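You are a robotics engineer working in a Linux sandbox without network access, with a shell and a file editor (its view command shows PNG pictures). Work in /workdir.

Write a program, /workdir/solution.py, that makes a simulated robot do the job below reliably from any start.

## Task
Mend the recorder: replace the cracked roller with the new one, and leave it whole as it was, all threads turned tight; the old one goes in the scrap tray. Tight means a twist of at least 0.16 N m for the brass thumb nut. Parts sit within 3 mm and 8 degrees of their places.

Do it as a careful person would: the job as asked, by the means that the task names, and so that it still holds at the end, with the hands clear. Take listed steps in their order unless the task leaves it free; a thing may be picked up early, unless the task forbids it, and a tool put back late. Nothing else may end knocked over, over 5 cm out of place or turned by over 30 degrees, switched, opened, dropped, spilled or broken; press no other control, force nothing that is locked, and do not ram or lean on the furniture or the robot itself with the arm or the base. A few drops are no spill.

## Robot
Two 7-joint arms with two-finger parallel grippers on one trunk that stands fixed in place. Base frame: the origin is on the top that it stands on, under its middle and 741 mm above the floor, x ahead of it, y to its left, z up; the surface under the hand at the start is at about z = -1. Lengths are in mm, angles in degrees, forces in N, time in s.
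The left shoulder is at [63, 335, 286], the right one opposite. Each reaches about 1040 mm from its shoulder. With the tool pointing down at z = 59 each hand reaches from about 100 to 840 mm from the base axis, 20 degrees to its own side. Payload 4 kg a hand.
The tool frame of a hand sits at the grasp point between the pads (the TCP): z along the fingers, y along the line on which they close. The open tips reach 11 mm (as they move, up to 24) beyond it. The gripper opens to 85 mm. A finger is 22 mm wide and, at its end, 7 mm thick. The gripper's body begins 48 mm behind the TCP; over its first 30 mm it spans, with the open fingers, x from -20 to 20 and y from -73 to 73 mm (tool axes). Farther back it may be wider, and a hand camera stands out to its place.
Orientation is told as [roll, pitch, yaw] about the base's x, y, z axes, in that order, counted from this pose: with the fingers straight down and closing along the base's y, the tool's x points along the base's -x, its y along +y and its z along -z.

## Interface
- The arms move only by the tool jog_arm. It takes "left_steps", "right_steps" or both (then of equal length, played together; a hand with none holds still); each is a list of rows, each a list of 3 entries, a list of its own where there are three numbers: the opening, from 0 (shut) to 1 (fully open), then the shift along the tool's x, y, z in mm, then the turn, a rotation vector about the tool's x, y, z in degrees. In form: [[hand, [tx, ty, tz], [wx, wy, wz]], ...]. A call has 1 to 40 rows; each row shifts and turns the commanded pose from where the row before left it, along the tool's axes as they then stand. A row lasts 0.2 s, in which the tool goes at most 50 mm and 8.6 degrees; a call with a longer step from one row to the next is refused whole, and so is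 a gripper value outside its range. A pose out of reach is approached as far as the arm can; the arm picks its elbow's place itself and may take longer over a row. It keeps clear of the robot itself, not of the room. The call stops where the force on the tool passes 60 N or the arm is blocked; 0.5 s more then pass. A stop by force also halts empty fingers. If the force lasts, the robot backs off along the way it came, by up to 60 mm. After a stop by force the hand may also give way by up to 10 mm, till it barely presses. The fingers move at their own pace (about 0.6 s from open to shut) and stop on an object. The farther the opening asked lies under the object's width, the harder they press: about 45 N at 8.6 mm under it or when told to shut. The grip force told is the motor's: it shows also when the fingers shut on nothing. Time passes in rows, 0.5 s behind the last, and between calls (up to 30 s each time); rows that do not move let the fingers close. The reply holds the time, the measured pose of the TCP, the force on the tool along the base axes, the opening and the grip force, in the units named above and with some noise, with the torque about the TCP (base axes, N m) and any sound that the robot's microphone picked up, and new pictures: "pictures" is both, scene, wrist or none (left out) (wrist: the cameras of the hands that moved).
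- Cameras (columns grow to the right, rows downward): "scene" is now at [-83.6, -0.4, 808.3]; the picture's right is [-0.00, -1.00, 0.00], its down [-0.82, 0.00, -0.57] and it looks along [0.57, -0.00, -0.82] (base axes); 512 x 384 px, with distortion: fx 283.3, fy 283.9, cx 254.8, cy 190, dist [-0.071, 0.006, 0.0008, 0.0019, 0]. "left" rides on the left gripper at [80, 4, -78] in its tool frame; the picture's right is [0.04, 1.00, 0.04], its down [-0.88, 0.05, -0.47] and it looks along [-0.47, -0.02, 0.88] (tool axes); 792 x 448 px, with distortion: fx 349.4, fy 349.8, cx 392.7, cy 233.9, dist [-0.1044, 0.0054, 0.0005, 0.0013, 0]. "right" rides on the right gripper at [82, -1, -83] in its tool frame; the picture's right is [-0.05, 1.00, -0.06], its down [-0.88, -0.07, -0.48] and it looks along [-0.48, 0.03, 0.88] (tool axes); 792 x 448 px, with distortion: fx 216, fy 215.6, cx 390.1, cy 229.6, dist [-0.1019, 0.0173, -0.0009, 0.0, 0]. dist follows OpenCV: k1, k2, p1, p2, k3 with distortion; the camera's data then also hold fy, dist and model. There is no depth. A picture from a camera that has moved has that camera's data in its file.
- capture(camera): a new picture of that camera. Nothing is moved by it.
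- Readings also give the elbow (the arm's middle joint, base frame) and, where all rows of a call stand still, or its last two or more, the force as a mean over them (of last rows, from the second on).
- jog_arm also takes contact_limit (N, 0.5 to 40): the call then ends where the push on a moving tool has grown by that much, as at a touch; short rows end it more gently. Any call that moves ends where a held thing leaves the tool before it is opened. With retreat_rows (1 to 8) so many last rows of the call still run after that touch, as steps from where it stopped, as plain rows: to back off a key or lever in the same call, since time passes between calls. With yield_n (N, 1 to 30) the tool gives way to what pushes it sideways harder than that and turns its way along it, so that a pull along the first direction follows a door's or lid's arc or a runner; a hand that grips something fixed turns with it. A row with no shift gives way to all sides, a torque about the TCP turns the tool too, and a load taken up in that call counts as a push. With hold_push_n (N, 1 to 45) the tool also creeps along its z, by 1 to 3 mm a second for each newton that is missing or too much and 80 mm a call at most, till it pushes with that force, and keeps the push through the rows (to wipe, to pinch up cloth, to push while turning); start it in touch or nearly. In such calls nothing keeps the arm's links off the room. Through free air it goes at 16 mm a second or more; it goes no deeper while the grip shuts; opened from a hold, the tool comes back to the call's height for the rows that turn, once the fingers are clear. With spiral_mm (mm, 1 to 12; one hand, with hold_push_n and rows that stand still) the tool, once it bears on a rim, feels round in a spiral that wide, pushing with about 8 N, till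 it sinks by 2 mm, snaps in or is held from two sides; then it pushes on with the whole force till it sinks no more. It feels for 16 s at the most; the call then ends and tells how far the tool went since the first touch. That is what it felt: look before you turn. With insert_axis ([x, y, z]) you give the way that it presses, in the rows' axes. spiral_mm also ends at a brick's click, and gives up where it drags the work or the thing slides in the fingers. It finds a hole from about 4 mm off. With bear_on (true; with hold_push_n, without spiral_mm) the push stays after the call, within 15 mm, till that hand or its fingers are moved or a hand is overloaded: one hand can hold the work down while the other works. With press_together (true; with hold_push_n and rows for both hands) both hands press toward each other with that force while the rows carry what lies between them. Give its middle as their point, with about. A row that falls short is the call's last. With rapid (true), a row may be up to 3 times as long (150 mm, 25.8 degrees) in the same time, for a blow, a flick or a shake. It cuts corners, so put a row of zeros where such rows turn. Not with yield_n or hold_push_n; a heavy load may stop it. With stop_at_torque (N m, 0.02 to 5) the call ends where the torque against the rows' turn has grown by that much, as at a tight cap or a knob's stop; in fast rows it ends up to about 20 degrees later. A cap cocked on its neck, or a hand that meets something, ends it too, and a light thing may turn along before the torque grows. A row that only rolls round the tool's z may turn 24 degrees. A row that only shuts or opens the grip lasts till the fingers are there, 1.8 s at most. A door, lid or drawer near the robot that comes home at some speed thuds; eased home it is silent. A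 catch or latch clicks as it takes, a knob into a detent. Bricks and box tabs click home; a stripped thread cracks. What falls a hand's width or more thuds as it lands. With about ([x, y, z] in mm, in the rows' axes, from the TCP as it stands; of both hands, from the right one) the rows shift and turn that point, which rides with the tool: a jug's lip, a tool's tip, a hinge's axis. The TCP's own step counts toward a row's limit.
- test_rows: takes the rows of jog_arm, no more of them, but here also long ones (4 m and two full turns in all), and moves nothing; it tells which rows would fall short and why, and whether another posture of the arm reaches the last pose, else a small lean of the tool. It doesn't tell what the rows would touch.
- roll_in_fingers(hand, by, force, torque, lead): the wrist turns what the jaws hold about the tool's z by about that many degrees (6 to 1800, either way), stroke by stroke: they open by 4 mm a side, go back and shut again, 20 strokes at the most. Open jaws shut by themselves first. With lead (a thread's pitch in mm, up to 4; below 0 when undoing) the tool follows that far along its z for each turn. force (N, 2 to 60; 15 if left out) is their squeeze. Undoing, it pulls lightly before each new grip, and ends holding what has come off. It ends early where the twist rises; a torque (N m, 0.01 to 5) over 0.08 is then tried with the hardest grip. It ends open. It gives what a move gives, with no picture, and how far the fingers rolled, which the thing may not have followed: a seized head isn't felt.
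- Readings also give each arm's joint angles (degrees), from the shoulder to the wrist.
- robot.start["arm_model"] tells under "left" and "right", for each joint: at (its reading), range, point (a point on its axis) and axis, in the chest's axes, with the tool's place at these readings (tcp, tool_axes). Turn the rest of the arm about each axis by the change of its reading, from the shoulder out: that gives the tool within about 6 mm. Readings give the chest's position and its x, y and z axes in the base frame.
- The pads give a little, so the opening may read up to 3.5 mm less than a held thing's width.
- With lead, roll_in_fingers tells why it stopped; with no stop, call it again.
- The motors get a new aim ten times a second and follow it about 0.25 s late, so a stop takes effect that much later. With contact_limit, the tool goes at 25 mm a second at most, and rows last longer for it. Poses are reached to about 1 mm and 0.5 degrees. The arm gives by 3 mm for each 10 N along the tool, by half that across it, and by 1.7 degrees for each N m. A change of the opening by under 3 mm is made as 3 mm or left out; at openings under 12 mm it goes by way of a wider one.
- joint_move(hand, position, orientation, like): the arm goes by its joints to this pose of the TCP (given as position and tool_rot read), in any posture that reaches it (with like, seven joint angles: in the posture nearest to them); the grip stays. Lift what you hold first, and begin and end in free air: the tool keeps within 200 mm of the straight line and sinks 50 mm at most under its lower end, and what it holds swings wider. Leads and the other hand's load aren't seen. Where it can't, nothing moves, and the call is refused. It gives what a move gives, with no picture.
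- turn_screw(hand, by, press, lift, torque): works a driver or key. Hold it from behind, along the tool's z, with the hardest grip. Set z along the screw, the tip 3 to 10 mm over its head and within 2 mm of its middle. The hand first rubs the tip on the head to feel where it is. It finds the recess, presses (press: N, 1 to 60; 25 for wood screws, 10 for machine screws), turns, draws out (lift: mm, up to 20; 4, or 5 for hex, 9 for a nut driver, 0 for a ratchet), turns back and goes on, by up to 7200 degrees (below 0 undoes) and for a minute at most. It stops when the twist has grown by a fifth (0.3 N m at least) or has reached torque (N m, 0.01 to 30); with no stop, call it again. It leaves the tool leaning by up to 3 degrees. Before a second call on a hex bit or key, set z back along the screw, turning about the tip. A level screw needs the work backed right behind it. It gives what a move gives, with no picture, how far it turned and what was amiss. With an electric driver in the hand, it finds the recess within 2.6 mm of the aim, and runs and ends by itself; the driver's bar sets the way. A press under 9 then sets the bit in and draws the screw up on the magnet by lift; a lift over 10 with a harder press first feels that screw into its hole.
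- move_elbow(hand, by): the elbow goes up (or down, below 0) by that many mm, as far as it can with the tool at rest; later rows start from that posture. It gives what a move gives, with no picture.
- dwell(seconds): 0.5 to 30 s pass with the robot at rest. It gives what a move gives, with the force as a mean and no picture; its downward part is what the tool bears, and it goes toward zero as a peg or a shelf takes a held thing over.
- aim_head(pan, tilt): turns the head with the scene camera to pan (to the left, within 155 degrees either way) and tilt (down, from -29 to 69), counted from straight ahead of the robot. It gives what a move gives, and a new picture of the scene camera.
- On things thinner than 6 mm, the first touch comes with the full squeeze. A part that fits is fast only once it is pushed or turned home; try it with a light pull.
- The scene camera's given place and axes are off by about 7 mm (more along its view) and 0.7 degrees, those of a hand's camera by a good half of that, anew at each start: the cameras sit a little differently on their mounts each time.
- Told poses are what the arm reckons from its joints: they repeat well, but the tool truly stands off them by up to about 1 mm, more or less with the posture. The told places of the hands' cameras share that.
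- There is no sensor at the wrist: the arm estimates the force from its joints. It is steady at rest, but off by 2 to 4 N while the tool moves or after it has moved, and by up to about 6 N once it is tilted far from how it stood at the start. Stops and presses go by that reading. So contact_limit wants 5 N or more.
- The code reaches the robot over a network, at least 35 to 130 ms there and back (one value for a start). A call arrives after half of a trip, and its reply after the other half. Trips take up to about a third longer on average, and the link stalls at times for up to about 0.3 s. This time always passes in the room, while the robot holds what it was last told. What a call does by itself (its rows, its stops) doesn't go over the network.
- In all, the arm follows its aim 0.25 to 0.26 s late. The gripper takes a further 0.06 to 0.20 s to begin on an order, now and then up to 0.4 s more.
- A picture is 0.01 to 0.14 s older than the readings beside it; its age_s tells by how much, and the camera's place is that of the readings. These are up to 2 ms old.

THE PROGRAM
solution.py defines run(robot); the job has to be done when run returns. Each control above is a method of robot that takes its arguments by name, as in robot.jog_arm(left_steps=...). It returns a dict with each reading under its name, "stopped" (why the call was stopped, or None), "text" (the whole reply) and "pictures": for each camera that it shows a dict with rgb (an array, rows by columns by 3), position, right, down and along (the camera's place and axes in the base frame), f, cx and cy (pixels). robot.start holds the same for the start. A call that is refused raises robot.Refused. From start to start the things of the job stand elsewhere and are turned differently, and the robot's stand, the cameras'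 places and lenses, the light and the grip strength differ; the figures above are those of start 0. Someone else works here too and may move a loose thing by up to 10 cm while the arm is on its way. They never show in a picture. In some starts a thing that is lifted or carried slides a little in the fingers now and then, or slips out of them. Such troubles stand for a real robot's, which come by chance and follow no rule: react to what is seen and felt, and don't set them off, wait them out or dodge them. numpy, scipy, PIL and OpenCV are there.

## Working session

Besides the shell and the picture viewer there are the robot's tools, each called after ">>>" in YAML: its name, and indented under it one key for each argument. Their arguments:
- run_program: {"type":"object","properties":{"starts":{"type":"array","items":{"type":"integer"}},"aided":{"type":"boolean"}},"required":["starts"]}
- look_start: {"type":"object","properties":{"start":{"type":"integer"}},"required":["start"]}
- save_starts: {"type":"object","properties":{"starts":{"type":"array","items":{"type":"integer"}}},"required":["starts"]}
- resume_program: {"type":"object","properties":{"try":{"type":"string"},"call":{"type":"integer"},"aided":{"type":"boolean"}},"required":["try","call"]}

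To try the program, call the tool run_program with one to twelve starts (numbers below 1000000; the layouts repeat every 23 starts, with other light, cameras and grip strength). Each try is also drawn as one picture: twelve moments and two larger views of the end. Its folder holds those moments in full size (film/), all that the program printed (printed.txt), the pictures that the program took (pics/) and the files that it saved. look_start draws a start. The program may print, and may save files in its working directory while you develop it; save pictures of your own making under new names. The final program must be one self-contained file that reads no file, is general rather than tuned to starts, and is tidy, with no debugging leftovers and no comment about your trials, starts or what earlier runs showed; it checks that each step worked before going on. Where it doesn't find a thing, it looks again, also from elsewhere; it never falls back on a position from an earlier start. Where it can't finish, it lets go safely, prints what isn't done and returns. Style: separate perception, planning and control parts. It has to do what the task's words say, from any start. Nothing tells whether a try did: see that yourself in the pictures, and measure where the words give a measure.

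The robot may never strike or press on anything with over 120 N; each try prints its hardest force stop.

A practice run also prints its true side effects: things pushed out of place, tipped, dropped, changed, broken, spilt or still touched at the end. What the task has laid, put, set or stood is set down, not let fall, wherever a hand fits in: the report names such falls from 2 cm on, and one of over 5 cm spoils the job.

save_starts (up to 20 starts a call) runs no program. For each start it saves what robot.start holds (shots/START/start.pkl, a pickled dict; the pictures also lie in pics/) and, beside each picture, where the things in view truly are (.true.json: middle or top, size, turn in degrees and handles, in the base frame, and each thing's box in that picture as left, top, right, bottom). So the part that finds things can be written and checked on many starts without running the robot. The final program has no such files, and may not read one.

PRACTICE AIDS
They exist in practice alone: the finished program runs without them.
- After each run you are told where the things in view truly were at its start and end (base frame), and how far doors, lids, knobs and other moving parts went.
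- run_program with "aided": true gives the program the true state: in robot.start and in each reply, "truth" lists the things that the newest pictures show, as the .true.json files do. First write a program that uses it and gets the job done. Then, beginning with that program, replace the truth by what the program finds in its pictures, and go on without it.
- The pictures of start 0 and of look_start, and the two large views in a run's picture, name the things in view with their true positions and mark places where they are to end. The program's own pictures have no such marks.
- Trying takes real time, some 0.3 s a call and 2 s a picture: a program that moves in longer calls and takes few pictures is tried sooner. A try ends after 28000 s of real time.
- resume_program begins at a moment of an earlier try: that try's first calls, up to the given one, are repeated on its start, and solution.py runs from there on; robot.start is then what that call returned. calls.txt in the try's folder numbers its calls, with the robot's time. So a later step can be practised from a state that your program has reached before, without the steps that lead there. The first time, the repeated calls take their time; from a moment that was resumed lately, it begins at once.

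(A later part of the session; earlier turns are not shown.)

```bash
cd /workdir && cat dev/src/a_head.py dev/src/e_job.py
```

```text
"""Replaces the cracked roller of a reel tape recorder. Lengths are in mm, angles in degrees, forces in N."""

from contextlib import contextmanager, suppress
from functools import partial
from itertools import product
from typing import NamedTuple

import cv2
import numpy as np
from scipy.ndimage import minimum_filter, uniform_filter, uniform_filter1d
from scipy.optimize import least_squares
from scipy.spatial.transform import Rotation

UP = np.array([0.0, 0.0, 1.0])


def heading(angle):
    """The level unit vector at this angle from the base's x."""
    return np.array([np.cos(np.radians(angle)), np.sin(np.radians(angle)), 0.0])


def bearing(vector):
    return np.degrees(np.arctan2(vector[1], vector[0]))


def wrap(angle):
    return (angle + 180.0) % 360.0 - 180.0


def at_height(point, z):
    return np.array([point[0], point[1], z], float)


def level_distance(a, b):
    return float(np.hypot(a[0] - b[0], a[1] - b[1]))


def tool_axes(attitude):
    """The tool's axes, as columns, at this [roll, pitch, yaw]."""
    return Rotation.from_euler("xyz", attitude, degrees=True).as_matrix() @ np.diag([-1.0, 1.0, -1.0])


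class Frame:
    """A frame on a thing: u along its yaw, v a quarter turn clockwise from that, w up. A tilt leans w toward u."""

    def __init__(self, origin, yaw=90.0, scale=1.0, tilt=0.0):
        self.origin, self.yaw, self.scale, self.tilt = np.array(origin, float), float(yaw), float(scale), float(tilt)
        cos, sin, _ = heading(tilt)
        self.axes = np.array([cos * heading(yaw) - sin * UP, heading(yaw - 90), sin * heading(yaw) + cos * UP])

    @classmethod
    def along(cls, origin, axis, scale):
        """The frame whose w runs along this axis."""
        return cls(origin, bearing(axis), scale, bearing([axis[2], np.hypot(*axis[:2])]))

    def moved_to(self, origin):
        return Frame(origin, self.yaw, self.scale, self.tilt)

    def to_base(self, local):
        return self.origin + self.scale * np.asarray(local, float) @ self.axes

    def to_local(self, point):
        return (np.asarray(point, float) - self.origin) @ self.axes.T / self.scale

    def at(self, u, v, w=0.0):
        return self.to_base([u, v, w])


class Grid:
    """A raster over a frame's plane; columns run along u and rows along v."""

    def __init__(self, frame, half_u, half_v, step):
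        self.frame, self.step = frame, step
        self.half = np.round(np.array([half_u, half_v]) / step).astype(int)
        self.u, self.v = np.meshgrid(*(step * np.arange(-n, n + 1.0) for n in self.half))

    def points(self):
        return self.frame.to_base(np.dstack([self.u, self.v, np.zeros_like(self.u)]))

    def point(self, pixel):
        return self.frame.at(*((np.asarray(pixel, float) - self.half) * self.step))

    def pixels(self, points):
        return self.frame.to_local(points)[..., :2] / self.step + self.half


class Part(NamedTuple):
    """A part of the recorder. Measures are in mm at scale 1, places in the recorder's frame."""
    name: str
    radius: float
    height: float
    seat: tuple  # its middle when it is fitted
    post: float  # the top of the spindle or stud that it goes on
    colour: tuple = None
    hub_colour: tuple = None
    stretch: float = 0.0  # by how much each end lies beyond the radius

    def half_height(self, tilt):
        cos, sin, _ = abs(heading(tilt))
        return cos * self.height / 2 + sin * self.radius

    @property
    def lift(self):
        """How far it has to rise from its seat to be well clear of its post."""
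        return self.post - self.seat[2] + self.height / 2 + 5


# The recorder's frame lies in the middle of the cover's top: u toward the keys, v away from the reels.
BRASS, RED, WHITE = (150, 108, 32), (165, 42, 38), (200, 192, 183)
LEFT_NUT = Part("left nut", 10.9, 12.0, (52.4, 0.0, 6.2), 9.3, BRASS, BRASS)
RIGHT_NUT = LEFT_NUT._replace(name="right nut", seat=(-52.4, 0.0, 6.2))
COVER = Part("cover", 22.5, 39.4, (0.0, 0.0, -19.7), 9.3, stretch=47.0)
CAP = Part("cap", 9.3, 10.1, (17.2, 1.8, -10.9), -10.4, RED, RED)
SPACER = Part("spacer", 7.3, 7.5, (17.2, 1.8, -19.8), -10.4, WHITE, WHITE)
OLD_ROLLER = Part("cracked roller", 11.2, 11.2, (17.2, 1.8, -29.1), -10.4, (140, 92, 62), (88, 72, 48))
NEW_ROLLER = OLD_ROLLER._replace(name="new roller", colour=(43, 38, 38), hub_colour=(160, 120, 62))
NUTS = (LEFT_NUT, RIGHT_NUT)
HUB_RADIUS, BORE_RADIUS = 5.7, 3.0
THREAD_PITCH, THREAD_LENGTH = 0.75, 5.0
TIGHT = 0.16  # N m

USUAL_SCALE = 1.025
TABLE_W, MAT_W, DECK_W, BODY_V = -120.5, -109.7, -39.4, -56.0
STRIPE_END, STRIPE_PITCH = 35.75, 7.5
STRIPE_CORNERS = np.array([[a * STRIPE_END, b * 1.5 * STRIPE_PITCH, 0] for a in (-1, 1) for b in (-1, 1)])
DECK_MARKS = np.array([[-111.0, 15.0, -37.0], [111.0, 15.0, -32.0]])  # the meter and the keys
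TRAY_HALF, TRAY_HEIGHT, TRAY_FLOOR = (49.0, 40.0), 22.0, 4.0
BLOCK_HALF, BLOCK_HEIGHT, PIN_HEIGHT = (22.5, 22.5), 6.0, 14.0
TRAY_COLOUR, WOOD_COLOUR = (185, 135, 42), (195, 140, 88)

FULL_OPENING, FINGER_HALF = 85.0, 11.0
LIGHT, FIRM, HARD = 3.5, 5.0, 12.0  # grips, as how far the opening lies under the width of the thing
STROKE = 280.0  # how far the wrist turns a nut in one hold
PITCH_RANGE = (-25.0, 55.0)  # within which the hand stays clear of the ground
CIRCLE = np.array([heading(angle) for angle in np.arange(0, 360, 11.25)])



class Worker:
    """Both hands at the bench: finds things, and takes and sets down parts."""

    # Yaw from the recorder's, height, and slopes ahead and aside of the views that set up a hand's camera.
    COVER_VIEWS = [(70, 150, 0.25, -0.3), (20, 150, 0.25, 0.4), (20, 145, 0.25, -0.4), (65, 145, 0.7, 0.0),
                   (110, 145, 0.6, 0.0), (160, 145, 0.25, 0.4), (160, 150, 0.25, -0.4), (110, 145, 0.25, 0.3)]
    # The points around the recorder, as u and v, over which a thing is looked for.
    ROUND = [(-230, -30), (-130, 100), (60, 100), (0, -30), (230, -30), (-370, 0), (370, 0), (-190, -130), (190, -130)]

    def __init__(self, robot):
        self.robot = robot
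        readings = dict(robot.start)
        self.hands = self.left, self.right = [Hand(robot, side, readings) for side in ("left", "right")]
        self.bench = self.first_deck = None

    # Getting about

    def other(self, hand):
        return self.right if hand is self.left else self.left

    def hand_for(self, point, goal=None):
        """The hand for work at a point: one that also reaches the goal, if there is one, else the nearer."""
        def merit(hand):
            able = [self.bench.can_work(hand.arm, each) for each in (point, goal) if each is not None]
            return all(able), hand.arm.spare_reach(point)
        return max(self.hands, key=merit)

    def hand_at(self, point):
        """The hand for fine work at a point: the left one, by which the recorder is measured, if it reaches."""
        return self.left if self.bench.can_work(self.left.arm, point) else self.hand_for(point)

    def travel(self, hand, pose):
        """Takes the hand to a pose: straight if that way is clear, else over the top of everything."""
        self.other(hand).withdraw()
        shift, turn = pose.position - hand.position, hand.turn_to(*pose)
        way = [Pose(hand.position + k * shift, hand.attitude + k * turn) for k in np.linspace(0, 1, 25)]
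        if hand.load or self.bench.rooms(way, hand.opening).min() < 10 or np.linalg.norm(shift) > 120:
            hand.rise_to(self.bench.safe_z)
            hand.move(*pose.raised(max(self.bench.safe_z - pose.position[2], 0)))
        if np.linalg.norm(pose.position - hand.position) > 2 or max(abs(hand.turn_to(*pose))) > 2:
            hand.move(*pose)

    def look_from(self, hand, pose):
        self.travel(hand, pose)
        return hand.look()

    # Finding the recorder

    def spot_recorder(self):
        area = Grid(Frame([550, 0, 90]), 550, 300, 4)
        for aim in (None, (0, 45), (25, 50), (-25, 50)):
            reply = self.robot.aim_head(pan=aim[0], tilt=aim[1]) if aim else self.robot.capture(camera="scene")
            if recorder := find_recorder(View(reply["pictures"]["scene"]), area):
                return recorder
        raise Trouble("the recorder is not to be seen")

    def feel_cover(self):
        """Places the recorder by a look at its cover and a touch on it; gives that view."""
        bench, hand = self.bench, self.left
        for turn, height in ((105, 220), (75, 200), (120, 240)):
            view = self.look_from(hand, hand.arm.viewpoint(bench.recorder.origin, bench.recorder.yaw + turn, height))
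            if (corners := find_stripes(view, bench.recorder, 55, 9)) is not None:
                break
        else:
            raise Setback("the head cover is not to be seen")
        middle, yaw = corners.mean(0), bearing(corners[2] - corners[0])
        hand.grip(0)
        self.travel(hand, Pose(middle + 50 * UP, (0, 0, yaw + 90)))
        if not hand.feel_to(middle[2], 1.0):
            raise Setback("the head cover is not to be felt")
        bench.recorder = Frame(at_height(middle, hand.z - tip_length(0)), yaw, bench.scale)
        hand.rise_to(bench.safe_z)
        return view

    def view_cover(self, hand):
        recorder = self.bench.recorder
        hand.grip(FULL_OPENING)
        poses = [hand.arm.viewpoint(recorder.origin, recorder.yaw + turn, *place) for turn, *place in self.COVER_VIEWS]
        return [self.look_from(hand, pose) for pose in poses if hand.arm.reaches(pose)]

    def view_deck(self):
        recorder = self.bench.recorder
        return self.look_from(self.left, self.left.arm.viewpoint(recorder.at(0, 15, DECK_W), recorder.yaw + 100, 185))

    def get_bearings(self):
        """Finds the recorder, sets up both hand cameras on its cover and maps the mat on either side of it."""
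        left, right = self.hands
        self.free_hands()
        self.bench = Bench(self.spot_recorder())
        views = [self.feel_cover(), *self.view_cover(left)]
        mount, recorder, agreeing = calibrate(views, self.bench.recorder, [20, 20, 0.05, 5, 0.1])
        DEV.frame('recorder', recorder, mount, agreeing)  #DEV
        if agreeing < 5:
            raise Setback("the views of the head cover do not agree")
        left.mount, self.bench = mount, Bench(recorder)
        self.first_deck = self.view_deck(), recorder
        self.map_mat(left)
        right.mount, seen, _ = calibrate(self.view_cover(right), recorder, [0.7, 0.7, 0.05, 0.3, 0.002])
        right.bias = right.bias + seen.origin - recorder.origin
        DEV.frame('right', seen, right.mount, _)  #DEV
        self.map_mat(right)

    def check_recorder(self):
        """Measures anew where the recorder stands."""
        for _ in range(5):
            guess = self.bench.recorder
            found = follow_recorder(self.view_deck(), guess, *self.first_deck)
            rough = found or self.spot_recorder()
            self.bench.recorder = Frame(at_height(rough.origin, guess.origin[2]), rough.yaw, guess.scale)
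            DEV.follow(found, guess)  #DEV
            if found and level_distance(found.origin, guess.origin) < 2:
                return
        raise Trouble("the recorder cannot be placed again")

    # Finding loose things

    def survey(self, hand, *points):
        """Views of the table around each of these points, as far as the hand can get them."""
        poses = [hand.arm.overview(at_height(point, self.bench.mat_z), 290) for point in points]
        hand.rise_to(self.bench.safe_z)
        hand.grip(FULL_OPENING)
        return [self.look_from(hand, pose) for pose in poses if pose]

    def map_mat(self, hand):
        """Notes the bare places of the mat on this hand's side of the recorder."""
        bench, side = self.bench, hand.arm.sign
        beside_case = (abs(bench.mat.u - 190 * side) < 40) & (abs(bench.mat.v) < 60)
        for view in self.survey(hand, bench.recorder.at(240 * side, -30)):
            bench.bare |= find_mat(view, bench.mat, beside_case) & (side * bench.mat.u > 130)

    def view_twice(self, point):
        """Two views of the table around a point, from places side by side, or None. Notes the wooden block in them."""
        bench, hand = self.bench, self.hand_for(point)
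        around = Frame(at_height(point, bench.mat_z + BLOCK_HEIGHT), hand.arm.easy_yaw(point), bench.scale)
        views = self.survey(hand, around.at(20, -40), around.at(20, 40))
        if len(views) < 2:
            return None
        bench.block = find_oblong(views, around, 130, BLOCK_HALF, WOOD_COLOUR) or bench.block
        DEV.slabs(bench)  #DEV
        return views

    def round_of_table(self):
        return [self.bench.recorder.at(u, v) for u, v in self.ROUND]

    def find_tray(self):
        """Looks where the tray is now, till it is seen from straight above; gives those views."""
        bench = self.bench
        for point in ([bench.tray.origin] if bench.tray else []) + self.round_of_table():
            for _ in range(3):
                views, rim = self.view_twice(point), Frame(at_height(point, bench.mat_z + TRAY_HEIGHT))
                tray = views and find_oblong(views, rim, 170, TRAY_HALF, TRAY_COLOUR)
                if not tray:
                    break
                if level_distance(tray.origin, point) < 30:
                    bench.tray = tray
                    DEV.slabs(bench)  #DEV
                    return views
                point = tray.origin
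        raise Trouble("the scrap tray is nowhere to be seen")

    def sightings(self, views, part, near, radius, levels):
        """The frames of what may be a loose part, with its middle within a radius of a point and at one of these levels."""
        bench = self.bench
        tops = [bench.recorder.moved_to(at_height(near, z + part.height / 2)) for z in levels]
        if part is COVER:
            found = filter(None, (find_cover(views, top, radius, 87) for top in tops[1::3]))
            return (top.moved_to(top.at(0, 0, -part.height / 2)) for top in found)
        grids = [Grid(top, radius, radius, 1.5) for top in tops]
        return find_parts(views, part, grids, partial(bench.may_lie_at, part))

    def inspect(self, hand, part, guess):
        """Measures a loose part from close by and notes its place; tells whether it is there."""
        bench = self.bench
        poses = plan_close_views(bench, hand.arm, part, guess)
        if poses is None:
            return False
        hand.grip(bench.opening(part))
        views = [self.look_from(hand, pose) for pose in poses]
        place = next(self.sightings(views, part, guess.origin, 30, guess.origin[2] + np.array([-6, 0, 6])), None)
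        DEV.found('close', part, place, guess.origin)  #DEV
        if place is None:
            return False
        bench.note_loose(part, place)
        if bench.stands_on_mat(part):  # the mat's height is better known than the depth that the views give
            top, eye = place.at(0, 0, part.height / 2), views[0].position
            top = eye + (top - eye) * (bench.mat_z + bench.scale * part.height - eye[2]) / (top[2] - eye[2])
< truncated lines 325-371 >
...rasp is None:
            raise Setback("the fingers cannot get at it")
        hand.grip(bench.opening(part))
        above = grasp.raised(part.half_height(bench.place(part).tilt) + 10)
        self.travel(hand, above.raised(12))
        hand.settle(*above)
        blocked = hand.feel_to(grasp.position[2], 3) and hand.z > grasp.position[2] + 2.5
        if not blocked:
            hand.settle(*grasp)
        if blocked or not hand.seize(part, bench.place(part)):
            DEV.p('pick failed', blocked, hand.width, hand.position - grasp.position)  #DEV
            self.let_go(hand, part)
            raise Setback("the fingers did not get hold of it")
        DEV.held('picked', hand)  #DEV

    def lift(self, hand):
        """Lifts the load gently; tells whether it came."""
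        if hand.feel_to(hand.z + hand.load.part.lift, 1.5 if hand.load.part in (*NUTS, CAP) else 4):
            return False
        self.bench.forget(hand.load.part)
        return True

    def let_go(self, hand, part):
        hand.load = None
        hand.grip(self.bench.opening(part))
        hand.shift((part.height / 2 + 18) * UP, 8)

    def pick_up(self, hand, part):
        """Takes a part from where it is; tells whether it sits squarely in the fingers."""
        if part in self.bench.loose and not self.inspect(hand, part, self.bench.loose[part]):
            raise Setback("it is not where it was")
        stood = part in self.bench.fitted or self.bench.stands_on_mat(part)
        self.take_hold(hand, part)
        if not self.lift(hand):
            raise Setback("it sticks")
        return stood and abs(hand.load.lean) < 2 and np.linalg.norm(hand.load.offset - grasp_offset(part)) < 2.5

    def set_down(self, hand, ground, pose):
        """Stands the load on a point of the ground, by touch."""
        bench, part, z = self.bench, hand.load.part, pose.position[2]
        self.travel(hand, pose.raised(32))
        touched = hand.feel_to(z + 6, 5) or hand.feel_to(z - 15)
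        DEV.p('set down', part.name, bench.recorder.to_local(ground)[:2], np.round(pose.attitude), touched, hand.position - pose.position)  #DEV
        if not touched or hand.z > z + 4 + part.height / 5:
            bench.bare[np.linalg.norm(bench.mat.points() - ground, axis=-1) < 20] = False
            raise Setback("the ground is not where it should be")
        bench.note_loose(part, bench.recorder.moved_to(ground + bench.scale * part.height / 2 * UP))
        self.let_go(hand, part)

    def park(self, hand, goal=None):
        """Sets the load down on the mat, where a hand can take it that reaches its goal, or else its seat."""
        goal = self.bench.seat(hand.load.part).origin if goal is None else goal
        next_hand = hand if self.bench.can_work(hand.arm, goal) else self.other(hand)
        plan = plan_parking(self.bench, hand.arm, hand.load, next_hand.arm)
        if plan is None:
            raise Trouble(f"there is no free place for the {hand.load.part.name}")
        self.set_down(hand, *plan)

    def fetch(self, part, goal):
        """Gets a part squarely into a hand that reaches the goal, and gives that hand."""
        for _ in range(5):
            spot = self.bench.place(part).origin
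            hand = self.hand_for(spot, goal)
            if self.pick_up(hand, part) and self.bench.can_work(hand.arm, goal):
                return hand
            self.park(hand, goal)
        raise Setback("it cannot be set upright")

    def free_hands(self):
        """Sets down what the hands hold and takes them out of the way."""
        for hand in self.hands:
            if hand.load and self.lift(hand):
                self.park(hand)
            elif hand.load:
                self.let_go(hand, hand.load.part)
        for hand in self.hands:
            hand.withdraw()


# ======================================================================================================================
# The job
# ======================================================================================================================

class Repair(Worker):
    """The steps of the repair. Each checks its result, and can begin again from wherever its part has got to."""

    def find_supplies(self):
        self.find_tray()
        if not self.search(NEW_ROLLER, self.round_of_table()):
            raise Trouble("the new roller is nowhere to be seen")

    def take_off(self, part):
        """Gets a part that nothing holds off the recorder."""
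        spot = self.bench.place(part).origin
        if spot[2] > self.bench.level(DECK_W) - 25:
            self.pick_up(hand := self.hand_at(spot), part)
            self.park(hand)

    def turn_nut(self, hand, nut, angle, squeeze, **options):
        """Takes a new hold on a nut, with the wrist wound up for a full stroke, and turns it."""
        bench = self.bench
        position = seat_grasp(bench, nut).position
        hand.grip(bench.opening(nut))
        hand.roll(-hand.turn_to(position, (0, 0, hand.arm.easy_yaw(position) + np.sign(angle) * STROKE / 2))[2])
        hand.settle(position, (0, 0, hand.attitude[2]))
        if not hand.seize(nut, bench.place(nut), squeeze):
            self.let_go(hand, nut)
            raise Setback("it is not on its stud")
        hand.roll(angle, **options)
        bench.note_fitted(nut, float(np.clip(bench.fitted[nut] - THREAD_PITCH * angle / 360, 0, THREAD_LENGTH)))

    def unscrew(self, nut):
        if nut not in self.bench.fitted:
            return self.take_off(nut)
        hand = self.hand_at(self.bench.seat(nut).origin)
        self.take_hold(hand, nut)
        for count in range(20):
            self.turn_nut(hand, nut, -STROKE, FIRM if 0 < count < 10 else HARD)
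            if self.bench.fitted[nut] == THREAD_LENGTH and self.lift(hand):
                DEV.p('off after', count + 1)  #DEV
                self.park(hand)
                return hand.withdraw()
        raise Setback("it does not come off")

    @contextmanager
    def holding_down(self, hand):
        """Keeps the recorder down with this hand's fingertips on the deck, beside the spindle."""
        recorder, side = self.bench.recorder, hand.arm.sign
        outward = side * heading(recorder.yaw)
        hold = Pose.bringing(tip_length(0) * UP, recorder.at(CAP.seat[0] + 32 * side, 29, DECK_W),
                             (25 * side, 0, recorder.yaw + 90))
        hand.grip(0)
        hand.repose(hold.position + 130 * UP + 100 * outward, hold.attitude)
        relief = np.zeros(3)
        try:
            hand.move(*hold.raised(65))
            hand.move(*hold.raised(20), step=10)
            hand.zero_force()
            if not hand.feel_to(hold.position[2] - 8):
                raise Setback("the deck is not to be felt")
            relief = hand.bear(33)
            yield
        finally:
            hand.shift(relief, 8)
            hand.rise_to(self.bench.safe_z)
            hand.shift(60 * UP + 100 * outward)
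            hand.withdraw()

    def pull_off(self, cap):
        """Pulls the cap off with the arm slanted, for strength, while the other hand holds the recorder down."""
        bench = self.bench
        if cap not in bench.fitted:
            return self.take_off(cap)
        hand = max(self.hands, key=lambda each: each.arm.spare_reach(bench.seat(cap).at(8, 0)))
        attitude = (0, 42, bench.recorder.yaw + 90 - 90 * hand.arm.sign)
        grasp = Pose.bringing([-4.3, 0, 19.8], bench.place(cap).origin, attitude)
        self.other(hand).withdraw()
        hand.grip(bench.opening(cap))
        hand.rise_to(bench.safe_z + 60)
        hand.repose(*grasp.raised(130), elbow_out=True)
        hand.move(*grasp.raised(45))
        hand.set_elbow(500)
        hand.settle(*grasp.raised(35))
        if hand.feel_to(grasp.position[2], 4):
            raise Setback("something is in the way")
        hand.settle(*grasp)
        with self.holding_down(self.other(hand)):
            hand.zero_force()
            if hand.seize(cap, bench.place(cap), HARD):
                relief = hand.bear(-52)
                DEV.p('pull', hand.side, relief, hand.z - grasp.position[2])  #DEV
                if "pop" not in hand.sounds and hand.z < grasp.position[2] + 5:
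                    hand.shift(relief, 8)
                    hand.load = None
        if not hand.load:
            self.let_go(hand, cap)
            raise Setback("it does not come off")
        bench.forget(cap)
        DEV.held('pulled', hand)  #DEV
        hand.rise_to(bench.safe_z + 20)
        hand.set_elbow(700)
        self.park(hand)
        hand.withdraw()

    def scrap(self, roller):
        bench = self.bench
        self.find_tray()
        floor = at_height(bench.tray.origin, bench.mat_z + TRAY_FLOOR)
        hand = self.fetch(roller, floor)
        pose = plan_release(bench, hand.arm, hand.load, floor)
        if pose is None:
            raise Setback("there is no room for the hand at the tray")
        self.set_down(hand, floor, pose)
        place = next(self.sightings(self.find_tray(), roller, floor, 60, floor[2] + np.array([0, 6, 12])), None)
        DEV.found('in tray', roller, place, floor)  #DEV
        if np.any(abs(bench.tray.to_local((place or bench.place(roller)).origin)[:2]) > TRAY_HALF):
            raise Setback("it is not in the tray")

    def put_on(self, part, rise=0.0):
        """Slides a part down its post till it rests so far above its seat; gives the hand, which still holds it."""
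        bench = self.bench
        hand = self.fetch(part, bench.seat(part).origin)
        home = Pose.bringing(hand.load.offset, bench.seat(part, rise).origin, seat_attitude(bench, part))
        z = home.position[2]
        self.travel(hand, home.raised(part.lift - rise + 6))
        hand.settle(*home.raised(part.lift - rise))
        DEV.held('over the post', hand)  #DEV
        bench.note_fitted(part, rise)
        touched = hand.feel_to(z - 12)
        DEV.p('put on', part.name, touched, hand.position - home.position)  #DEV
        if hand.z > z + max(2.2, part.height / 5):
            hand.jog([hand.row()] * 5, hold_push_n=6, spiral_mm=3)
            touched = hand.feel_to(z - 12)
            DEV.p('spiral', part.name, touched, hand.position - home.position)  #DEV
        if not touched or hand.z > z + 1 + part.height / 4:
            raise Setback("it does not go on")
        return hand

    def leave_seated(self, hand, part):
        self.let_go(hand, part)
        hand.withdraw()
        self.check_recorder()
        rise = self.feel_rise(part)
        if rise is None or rise > 2:
            raise Setback("it is not down in its seat")
        self.bench.note_fitted(part, 0.0)

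    def fit(self, part):
        self.leave_seated(self.put_on(part), part)

    def press_on(self, cap):
        hand = self.put_on(cap, 1.0)
        if "snap" not in hand.sounds:
            hand.grip(hand.width - HARD)
            hand.zero_force()
            hand.shift(hand.bear(52), 8)
        if "snap" not in hand.sounds and self.lift(hand):
            raise Setback("it does not click on")
        self.leave_seated(hand, cap)

    def start_thread(self, nut):
        hand = self.put_on(nut, THREAD_LENGTH)
        for _ in range(2):
            self.turn_nut(hand, nut, STROKE, FIRM, step=12, hold_push_n=5)
        if self.lift(hand):
            raise Setback("its thread does not catch")
        self.let_go(hand, nut)
        hand.withdraw()

    def screw_on(self, nut):
        """Runs a nut down till the pads slip round it, and grips harder till they do so at a high enough torque."""
        bench, hand = self.bench, self.hand_at(self.bench.seat(nut).origin)
        if bench.fitted.get(nut, THREAD_LENGTH) > THREAD_LENGTH - 1:
            self.start_thread(nut)
            self.check_recorder()
        self.take_hold(hand, nut)
        while bench.fitted[nut] > 0.5:
            self.turn_nut(hand, nut, STROKE, LIGHT)
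        squeeze, trial = LIGHT, 28
        for count in range(10):
            self.turn_nut(hand, nut, STROKE - 2 * trial, squeeze)
            torque = hand.mean_torque(trial)
            hand.grip(bench.opening(nut))
            torque -= hand.mean_torque(trial)  # what the open hand reads is the arm's own error
            DEV.p('twist', count, squeeze, round(torque, 3))  #DEV
            if torque > (1.25 if squeeze == HARD else 1.45) * TIGHT:
                return self.leave_seated(hand, nut)
            if torque > TIGHT / 2 or count > 2:
                squeeze = min(1.4 * squeeze, HARD)
        raise Setback("it does not get tight")

    def persist(self, step, *parts):
        """Does a step; after a setback it finds out how things stand and begins that step again."""
        for attempt in range(8):
            try:
                if attempt:
                    self.free_hands()
                for part in parts:
                    self.check_recorder()
                    if attempt:
                        self.locate(part)
                return step(*parts)
            except Slip as slip:
                setback = slip
                self.bench.note_loose(*parts, self.bench.recorder.moved_to(at_height(slip.position, self.bench.mat_z)))
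            except (Setback, self.robot.Refused) as error:
                setback = error
            DEV.setback(setback)  #DEV
        raise Trouble(setback)

    def give_up(self):
        """Leaves the hands empty and clear, whatever has happened."""
        with suppress(Trouble, self.robot.Refused):
            self.free_hands()
        for hand in self.hands:
            with suppress(Trouble, self.robot.Refused):
                if hand.load:
                    hand.feel_to(self.bench.level(TABLE_W), 4)
                    self.let_go(hand, hand.load.part)
                hand.withdraw()

    def mend(self):
        steps = [(self.get_bearings,), (self.find_supplies,), *((self.unscrew, nut) for nut in NUTS),
                 (self.take_off, COVER), (self.pull_off, CAP), (self.take_off, SPACER), (self.scrap, OLD_ROLLER),
                 (self.fit, NEW_ROLLER), (self.fit, SPACER), (self.press_on, CAP), (self.fit, COVER),
                 *((self.screw_on, nut) for nut in NUTS), (self.free_hands,)]
        steps = DEV.resume(self, steps)  #DEV
        try:
            while steps:
                DEV.mark(self, steps)  #DEV
                self.persist(*steps[0])
                steps.pop(0)
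        except Trouble as trouble:
            names = [" the ".join([step.__name__.replace("_", " "), *(part.name for part in parts)])
                     for step, *parts in steps]
            print(f"Could not {names[0]}: {trouble}. Not done: {', '.join(names)}.")
            DEV.post_mortem()  #DEV
            self.give_up()
        else:
            print("The new roller is in, the recorder is whole again and the cracked roller is in the scrap tray.")


def run(robot):
    robot = DEV.attach(robot)  #DEV
    Repair(robot).mend()
```

```bash
cd /workdir && sed -n 180,240p dev/src/e_job.py; cat dev/src/d_control.py
```

```text
        DEV.found('close', part, place, guess.origin)  #DEV
        if place is None:
            return False
        bench.note_loose(part, place)
        if bench.stands_on_mat(part):  # the mat's height is better known than the depth that the views give
            top, eye = place.at(0, 0, part.height / 2), views[0].position
            top = eye + (top - eye) * (bench.mat_z + bench.scale * part.height - eye[2]) / (top[2] - eye[2])
            bench.note_loose(part, Frame(at_height(top, bench.standing_z(part)), place.yaw, bench.scale))
        return True

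    def search(self, part, points):
        """Looks for a loose part around each point in turn and notes its place; tells whether it was found."""
        levels = np.arange(self.bench.level(TABLE_W), self.bench.level(15), 6) + part.height / 2
        for point in points:
            if views := self.view_twice(point):
                DEV.found('search', part, None, point)  #DEV
                for guess in self.sightings(views, part, point, 160, levels):
                    DEV.found(' lead', part, guess, point)  #DEV
                    if self.inspect(self.hand_for(guess.origin), part, guess):
                        return True
        return False

    def feel_rise(self, part):
        """How far above its seat a part stands on its post, by a touch on its top; None if it is not there."""
        bench = self.bench
        top = bench.seat(part).at(0, 0, part.height / 2)
        hand, pose = self.hand_at(top), Pose(top + tip_length(10) * UP, (0, 0, bench.recorder.yaw + 90))
        self.travel(hand, pose.raised(part.lift + 4))
        hand.grip(10)
        hand.settle(*pose.raised(part.lift))
        touched = hand.feel_to(pose.position[2] + 7, 4) or hand.feel_to(pose.position[2] - 4)
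        rise = hand.z - pose.position[2]
        hand.shift(part.lift * UP, 8)
        DEV.felt(part, touched, rise, bench)  #DEV
        return rise if touched and rise > -2.5 else None

    def locate(self, part):
        """Finds out where a part has got to: near its last place, on its post, or anywhere on the table."""
        bench = self.bench
        near = bench.place(part).origin
        seen = self.search(part, [near])
        if not seen or level_distance(bench.place(part).origin, bench.seat(part).origin) < 3:
            if (rise := self.feel_rise(part)) is not None:
                bench.note_fitted(part, max(rise, 0.0))
            elif not (seen or self.search(part, sorted(self.round_of_table(), key=partial(level_distance, near)))):
                raise Trouble(f"the {part.name} is nowhere to be seen")

    # Handling parts

    def take_hold(self, hand, part):
        """Comes down over a part and shuts on it."""
        bench = self.bench
        grasp = seat_grasp(bench, part) if part in bench.fitted else plan_grasp(bench, hand.arm, part, bench.loose[part])
        if grasp is None:
            raise Setback("the fingers cannot get at it")
        hand.grip(bench.opening(part))
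        above = grasp.raised(part.half_height(bench.place(part).tilt) + 10)
        self.travel(hand, above.raised(12))
        hand.settle(*above)
        blocked = hand.feel_to(grasp.position[2], 3) and hand.z > grasp.position[2] + 2.5
        if not blocked:
# ======================================================================================================================
# Control
# ======================================================================================================================

class Trouble(Exception):
    """Something that could not be done."""


class Setback(Trouble):
    """A trouble after which the step is worth another try."""


class Slip(Setback):
    def __init__(self, position):
        super().__init__("it slipped out of the fingers")
        self.position = position


class Hand:
    """Moves and senses with one arm."""

    def __init__(self, robot, side, readings):
        self.robot, self.side, self.readings = robot, side, readings
        self.opening = min(self.width, FULL_OPENING)
        self.mount, self.bias, self.tare = np.zeros(6), np.zeros(3), np.zeros(3)
        self.load = None
        self.sounds = ""  # heard since the load was taken
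        camera = self.axes.T @ (self.look().position - self.position)
        self.arm = Arm(robot.start["arm_model"][side], np.array(readings["chest position"], float), camera)
        self.rest = Pose(np.array([430.0, 450.0 * self.arm.sign, 380.0]), (0, 0, 180))

    def reading(self, name):
        return np.array(self.readings[f"{self.side}_{name}"], float)

    position = property(lambda self: self.reading("position") - self.bias)
    attitude = property(lambda self: self.reading("tool_rot"))
    axes = property(lambda self: tool_axes(self.attitude))
    force = property(lambda self: self.reading("wrist_force") - self.tare)
    width = property(lambda self: float(self.reading("grip_width")))
    z = property(lambda self: self.position[2])

    def note(self, reply):
        self.readings.update(reply)
        self.sounds += "".join(line for line in reply["text"].splitlines() if "heard:" in line)
        if self.load and self.width < self.load.width - 3:
            self.load = None
            raise Slip(self.position)
        return reply

    def look(self):
        picture = self.robot.capture(camera=self.side)["pictures"][self.side]
        return View(picture, self.axes, self.bias).mount(self.mount)

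    def row(self, shift=(0, 0, 0), turn=(0, 0, 0)):
        return [float(self.opening / FULL_OPENING), [float(x) for x in shift], [float(x) for x in turn]]

    def jog(self, rows, **options):
        for first in range(0, len(rows), 40):
            reply = self.note(self.robot.jog_arm(**{f"{self.side}_steps": rows[first:first + 40]}, **options))
            if reply["stopped"]:
                break
        return reply

    def turn_to(self, position, attitude):
        """The change of attitude toward a pose, the way round that keeps the last joint in its range."""
        turn = np.subtract(attitude, self.attitude)
        turn[2] = (self.arm.twist(position, attitude[2]) + self.arm.easy_yaw(position)
                   - self.arm.twist(self.position, self.attitude[2]) - self.arm.easy_yaw(self.position))
        return turn

    def move(self, position, attitude, step=40.0):
        """Goes straight through free air to a pose."""
        start, turn, shift = self.attitude, self.turn_to(position, attitude), position - self.position
        count = int(max(np.linalg.norm(shift) / step, np.linalg.norm(turn) / 8)) + 1
        axes = [tool_axes(start + turn * k / count) for k in range(count + 1)]
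        rows = [self.row(a.T @ shift / count, Rotation.from_matrix(a.T @ b).as_rotvec(degrees=True))
                for a, b in zip(axes, axes[1:])]
        reply = self.jog(rows + [self.row()])
        if np.linalg.norm(self.position - position) > 10:
            raise Setback(f"the {self.side} hand fell short of its goal ({reply['stopped'] or 'out of reach'})")

    def settle(self, position, attitude):
        """Goes to a nearby pose as exactly as the arm can: its aim moves in steps of 1 mm and half a degree."""
        for _ in range(3):
            shift, turn = position - self.position, wrap(attitude - self.attitude)
            if max(abs(shift)) < 0.6 and max(abs(turn)) < 0.45:
                break
            self.move(self.position + np.round(shift), self.attitude + np.round(2 * turn) / 2)

    def repose(self, position, attitude, elbow_out=False):
        """Goes to a pose by the joints, which also sets the elbow."""
        self.note(self.robot.joint_move(hand=self.side, position=[float(x) for x in position],
                                        orientation=[float(x) for x in wrap(np.array(attitude))],
                                        like=self.arm.posture(position, attitude[2], elbow_out)))

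    def set_elbow(self, z):
        self.note(self.robot.move_elbow(hand=self.side, by=float(z - self.reading("elbow")[2])))

    def withdraw(self):
        if np.linalg.norm(self.position - self.rest.position) > 20:
            self.rise_to(min(self.rest.position[2], self.z + 140))
            self.repose(*self.rest)

    def shift(self, vector, step=40.0, **options):
        count = int(np.linalg.norm(vector) / step) + 1
        return self.jog([self.row(self.axes.T @ vector / count)] * count, **options)

    def roll(self, angle, step=23.5, **options):
        """Turns about the tool's z; a positive angle does a thread up."""
        count = int(abs(angle) / step) + 1
        return self.jog([self.row(turn=(0, 0, angle / count))] * count, **options)

    def rise_to(self, z):
        if z > self.z + 1:
            self.shift((z - self.z) * UP)

    def feel_to(self, z, step=1.5):
        """Goes up or down to z or till it meets something; tells whether it did. A touch has to be felt twice."""
        stop = np.inf
        while self.shift((z - self.z) * UP, step, contact_limit=6)["stopped"]:
            if abs(self.z - stop) < 0.5:
                return True
            stop, step = self.z, min(step, 1.5)
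        return False

    def grip(self, opening):
        self.opening = float(np.clip(opening, 0, FULL_OPENING))
        self.jog([self.row()] * 2)

    def seize(self, part, place, squeeze=FIRM):
        """Shuts on a part at this place; tells whether it is there."""
        width = 2 * part.radius * place.scale
        self.load, self.sounds = None, ""
        self.grip(width - squeeze)
        if abs(self.width - width) < 2.5:
            offset = self.axes.T @ (place.origin - self.position) * [1, 0, 1]
            self.load = Load(part, self.width, offset, lean_in_hand(part, place, self.attitude))
        return self.load is not None

    def zero_force(self):
        self.jog([self.row()] * 3)
        self.tare = self.reading("wrist_force")

    def bear(self, force):
        """Presses down on something with this force, or pulls on it below 0, till it gives way or makes a sound.

        Side forces are kept off it. Gives the shift that takes the force off again."""
        inward, start, strain = heading(bearing(self.arm.shoulder - self.position)), self.z, np.zeros(3)
        sounds = self.sounds
        for _ in range(24):
            if self.force[2] / force > 1 or abs(self.z - start) > 5 or self.sounds != sounds:
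                break
            step = 0.25 * at_height(self.force, 0) - 2.5 * np.sign(force) * (UP - 0.25 * inward)
            strain += step
            self.shift(step, 2.5)
        return -strain

    def mean_torque(self, angle):
        """Turns on by this angle in small steps and gives the mean torque about the vertical."""
        torques = []
        for _ in range(14):
            self.roll(angle / 14)
            torques.append(self.reading("torque")[2])
        DEV.p('torques', np.array(torques))  #DEV
        return np.mean(torques)
```

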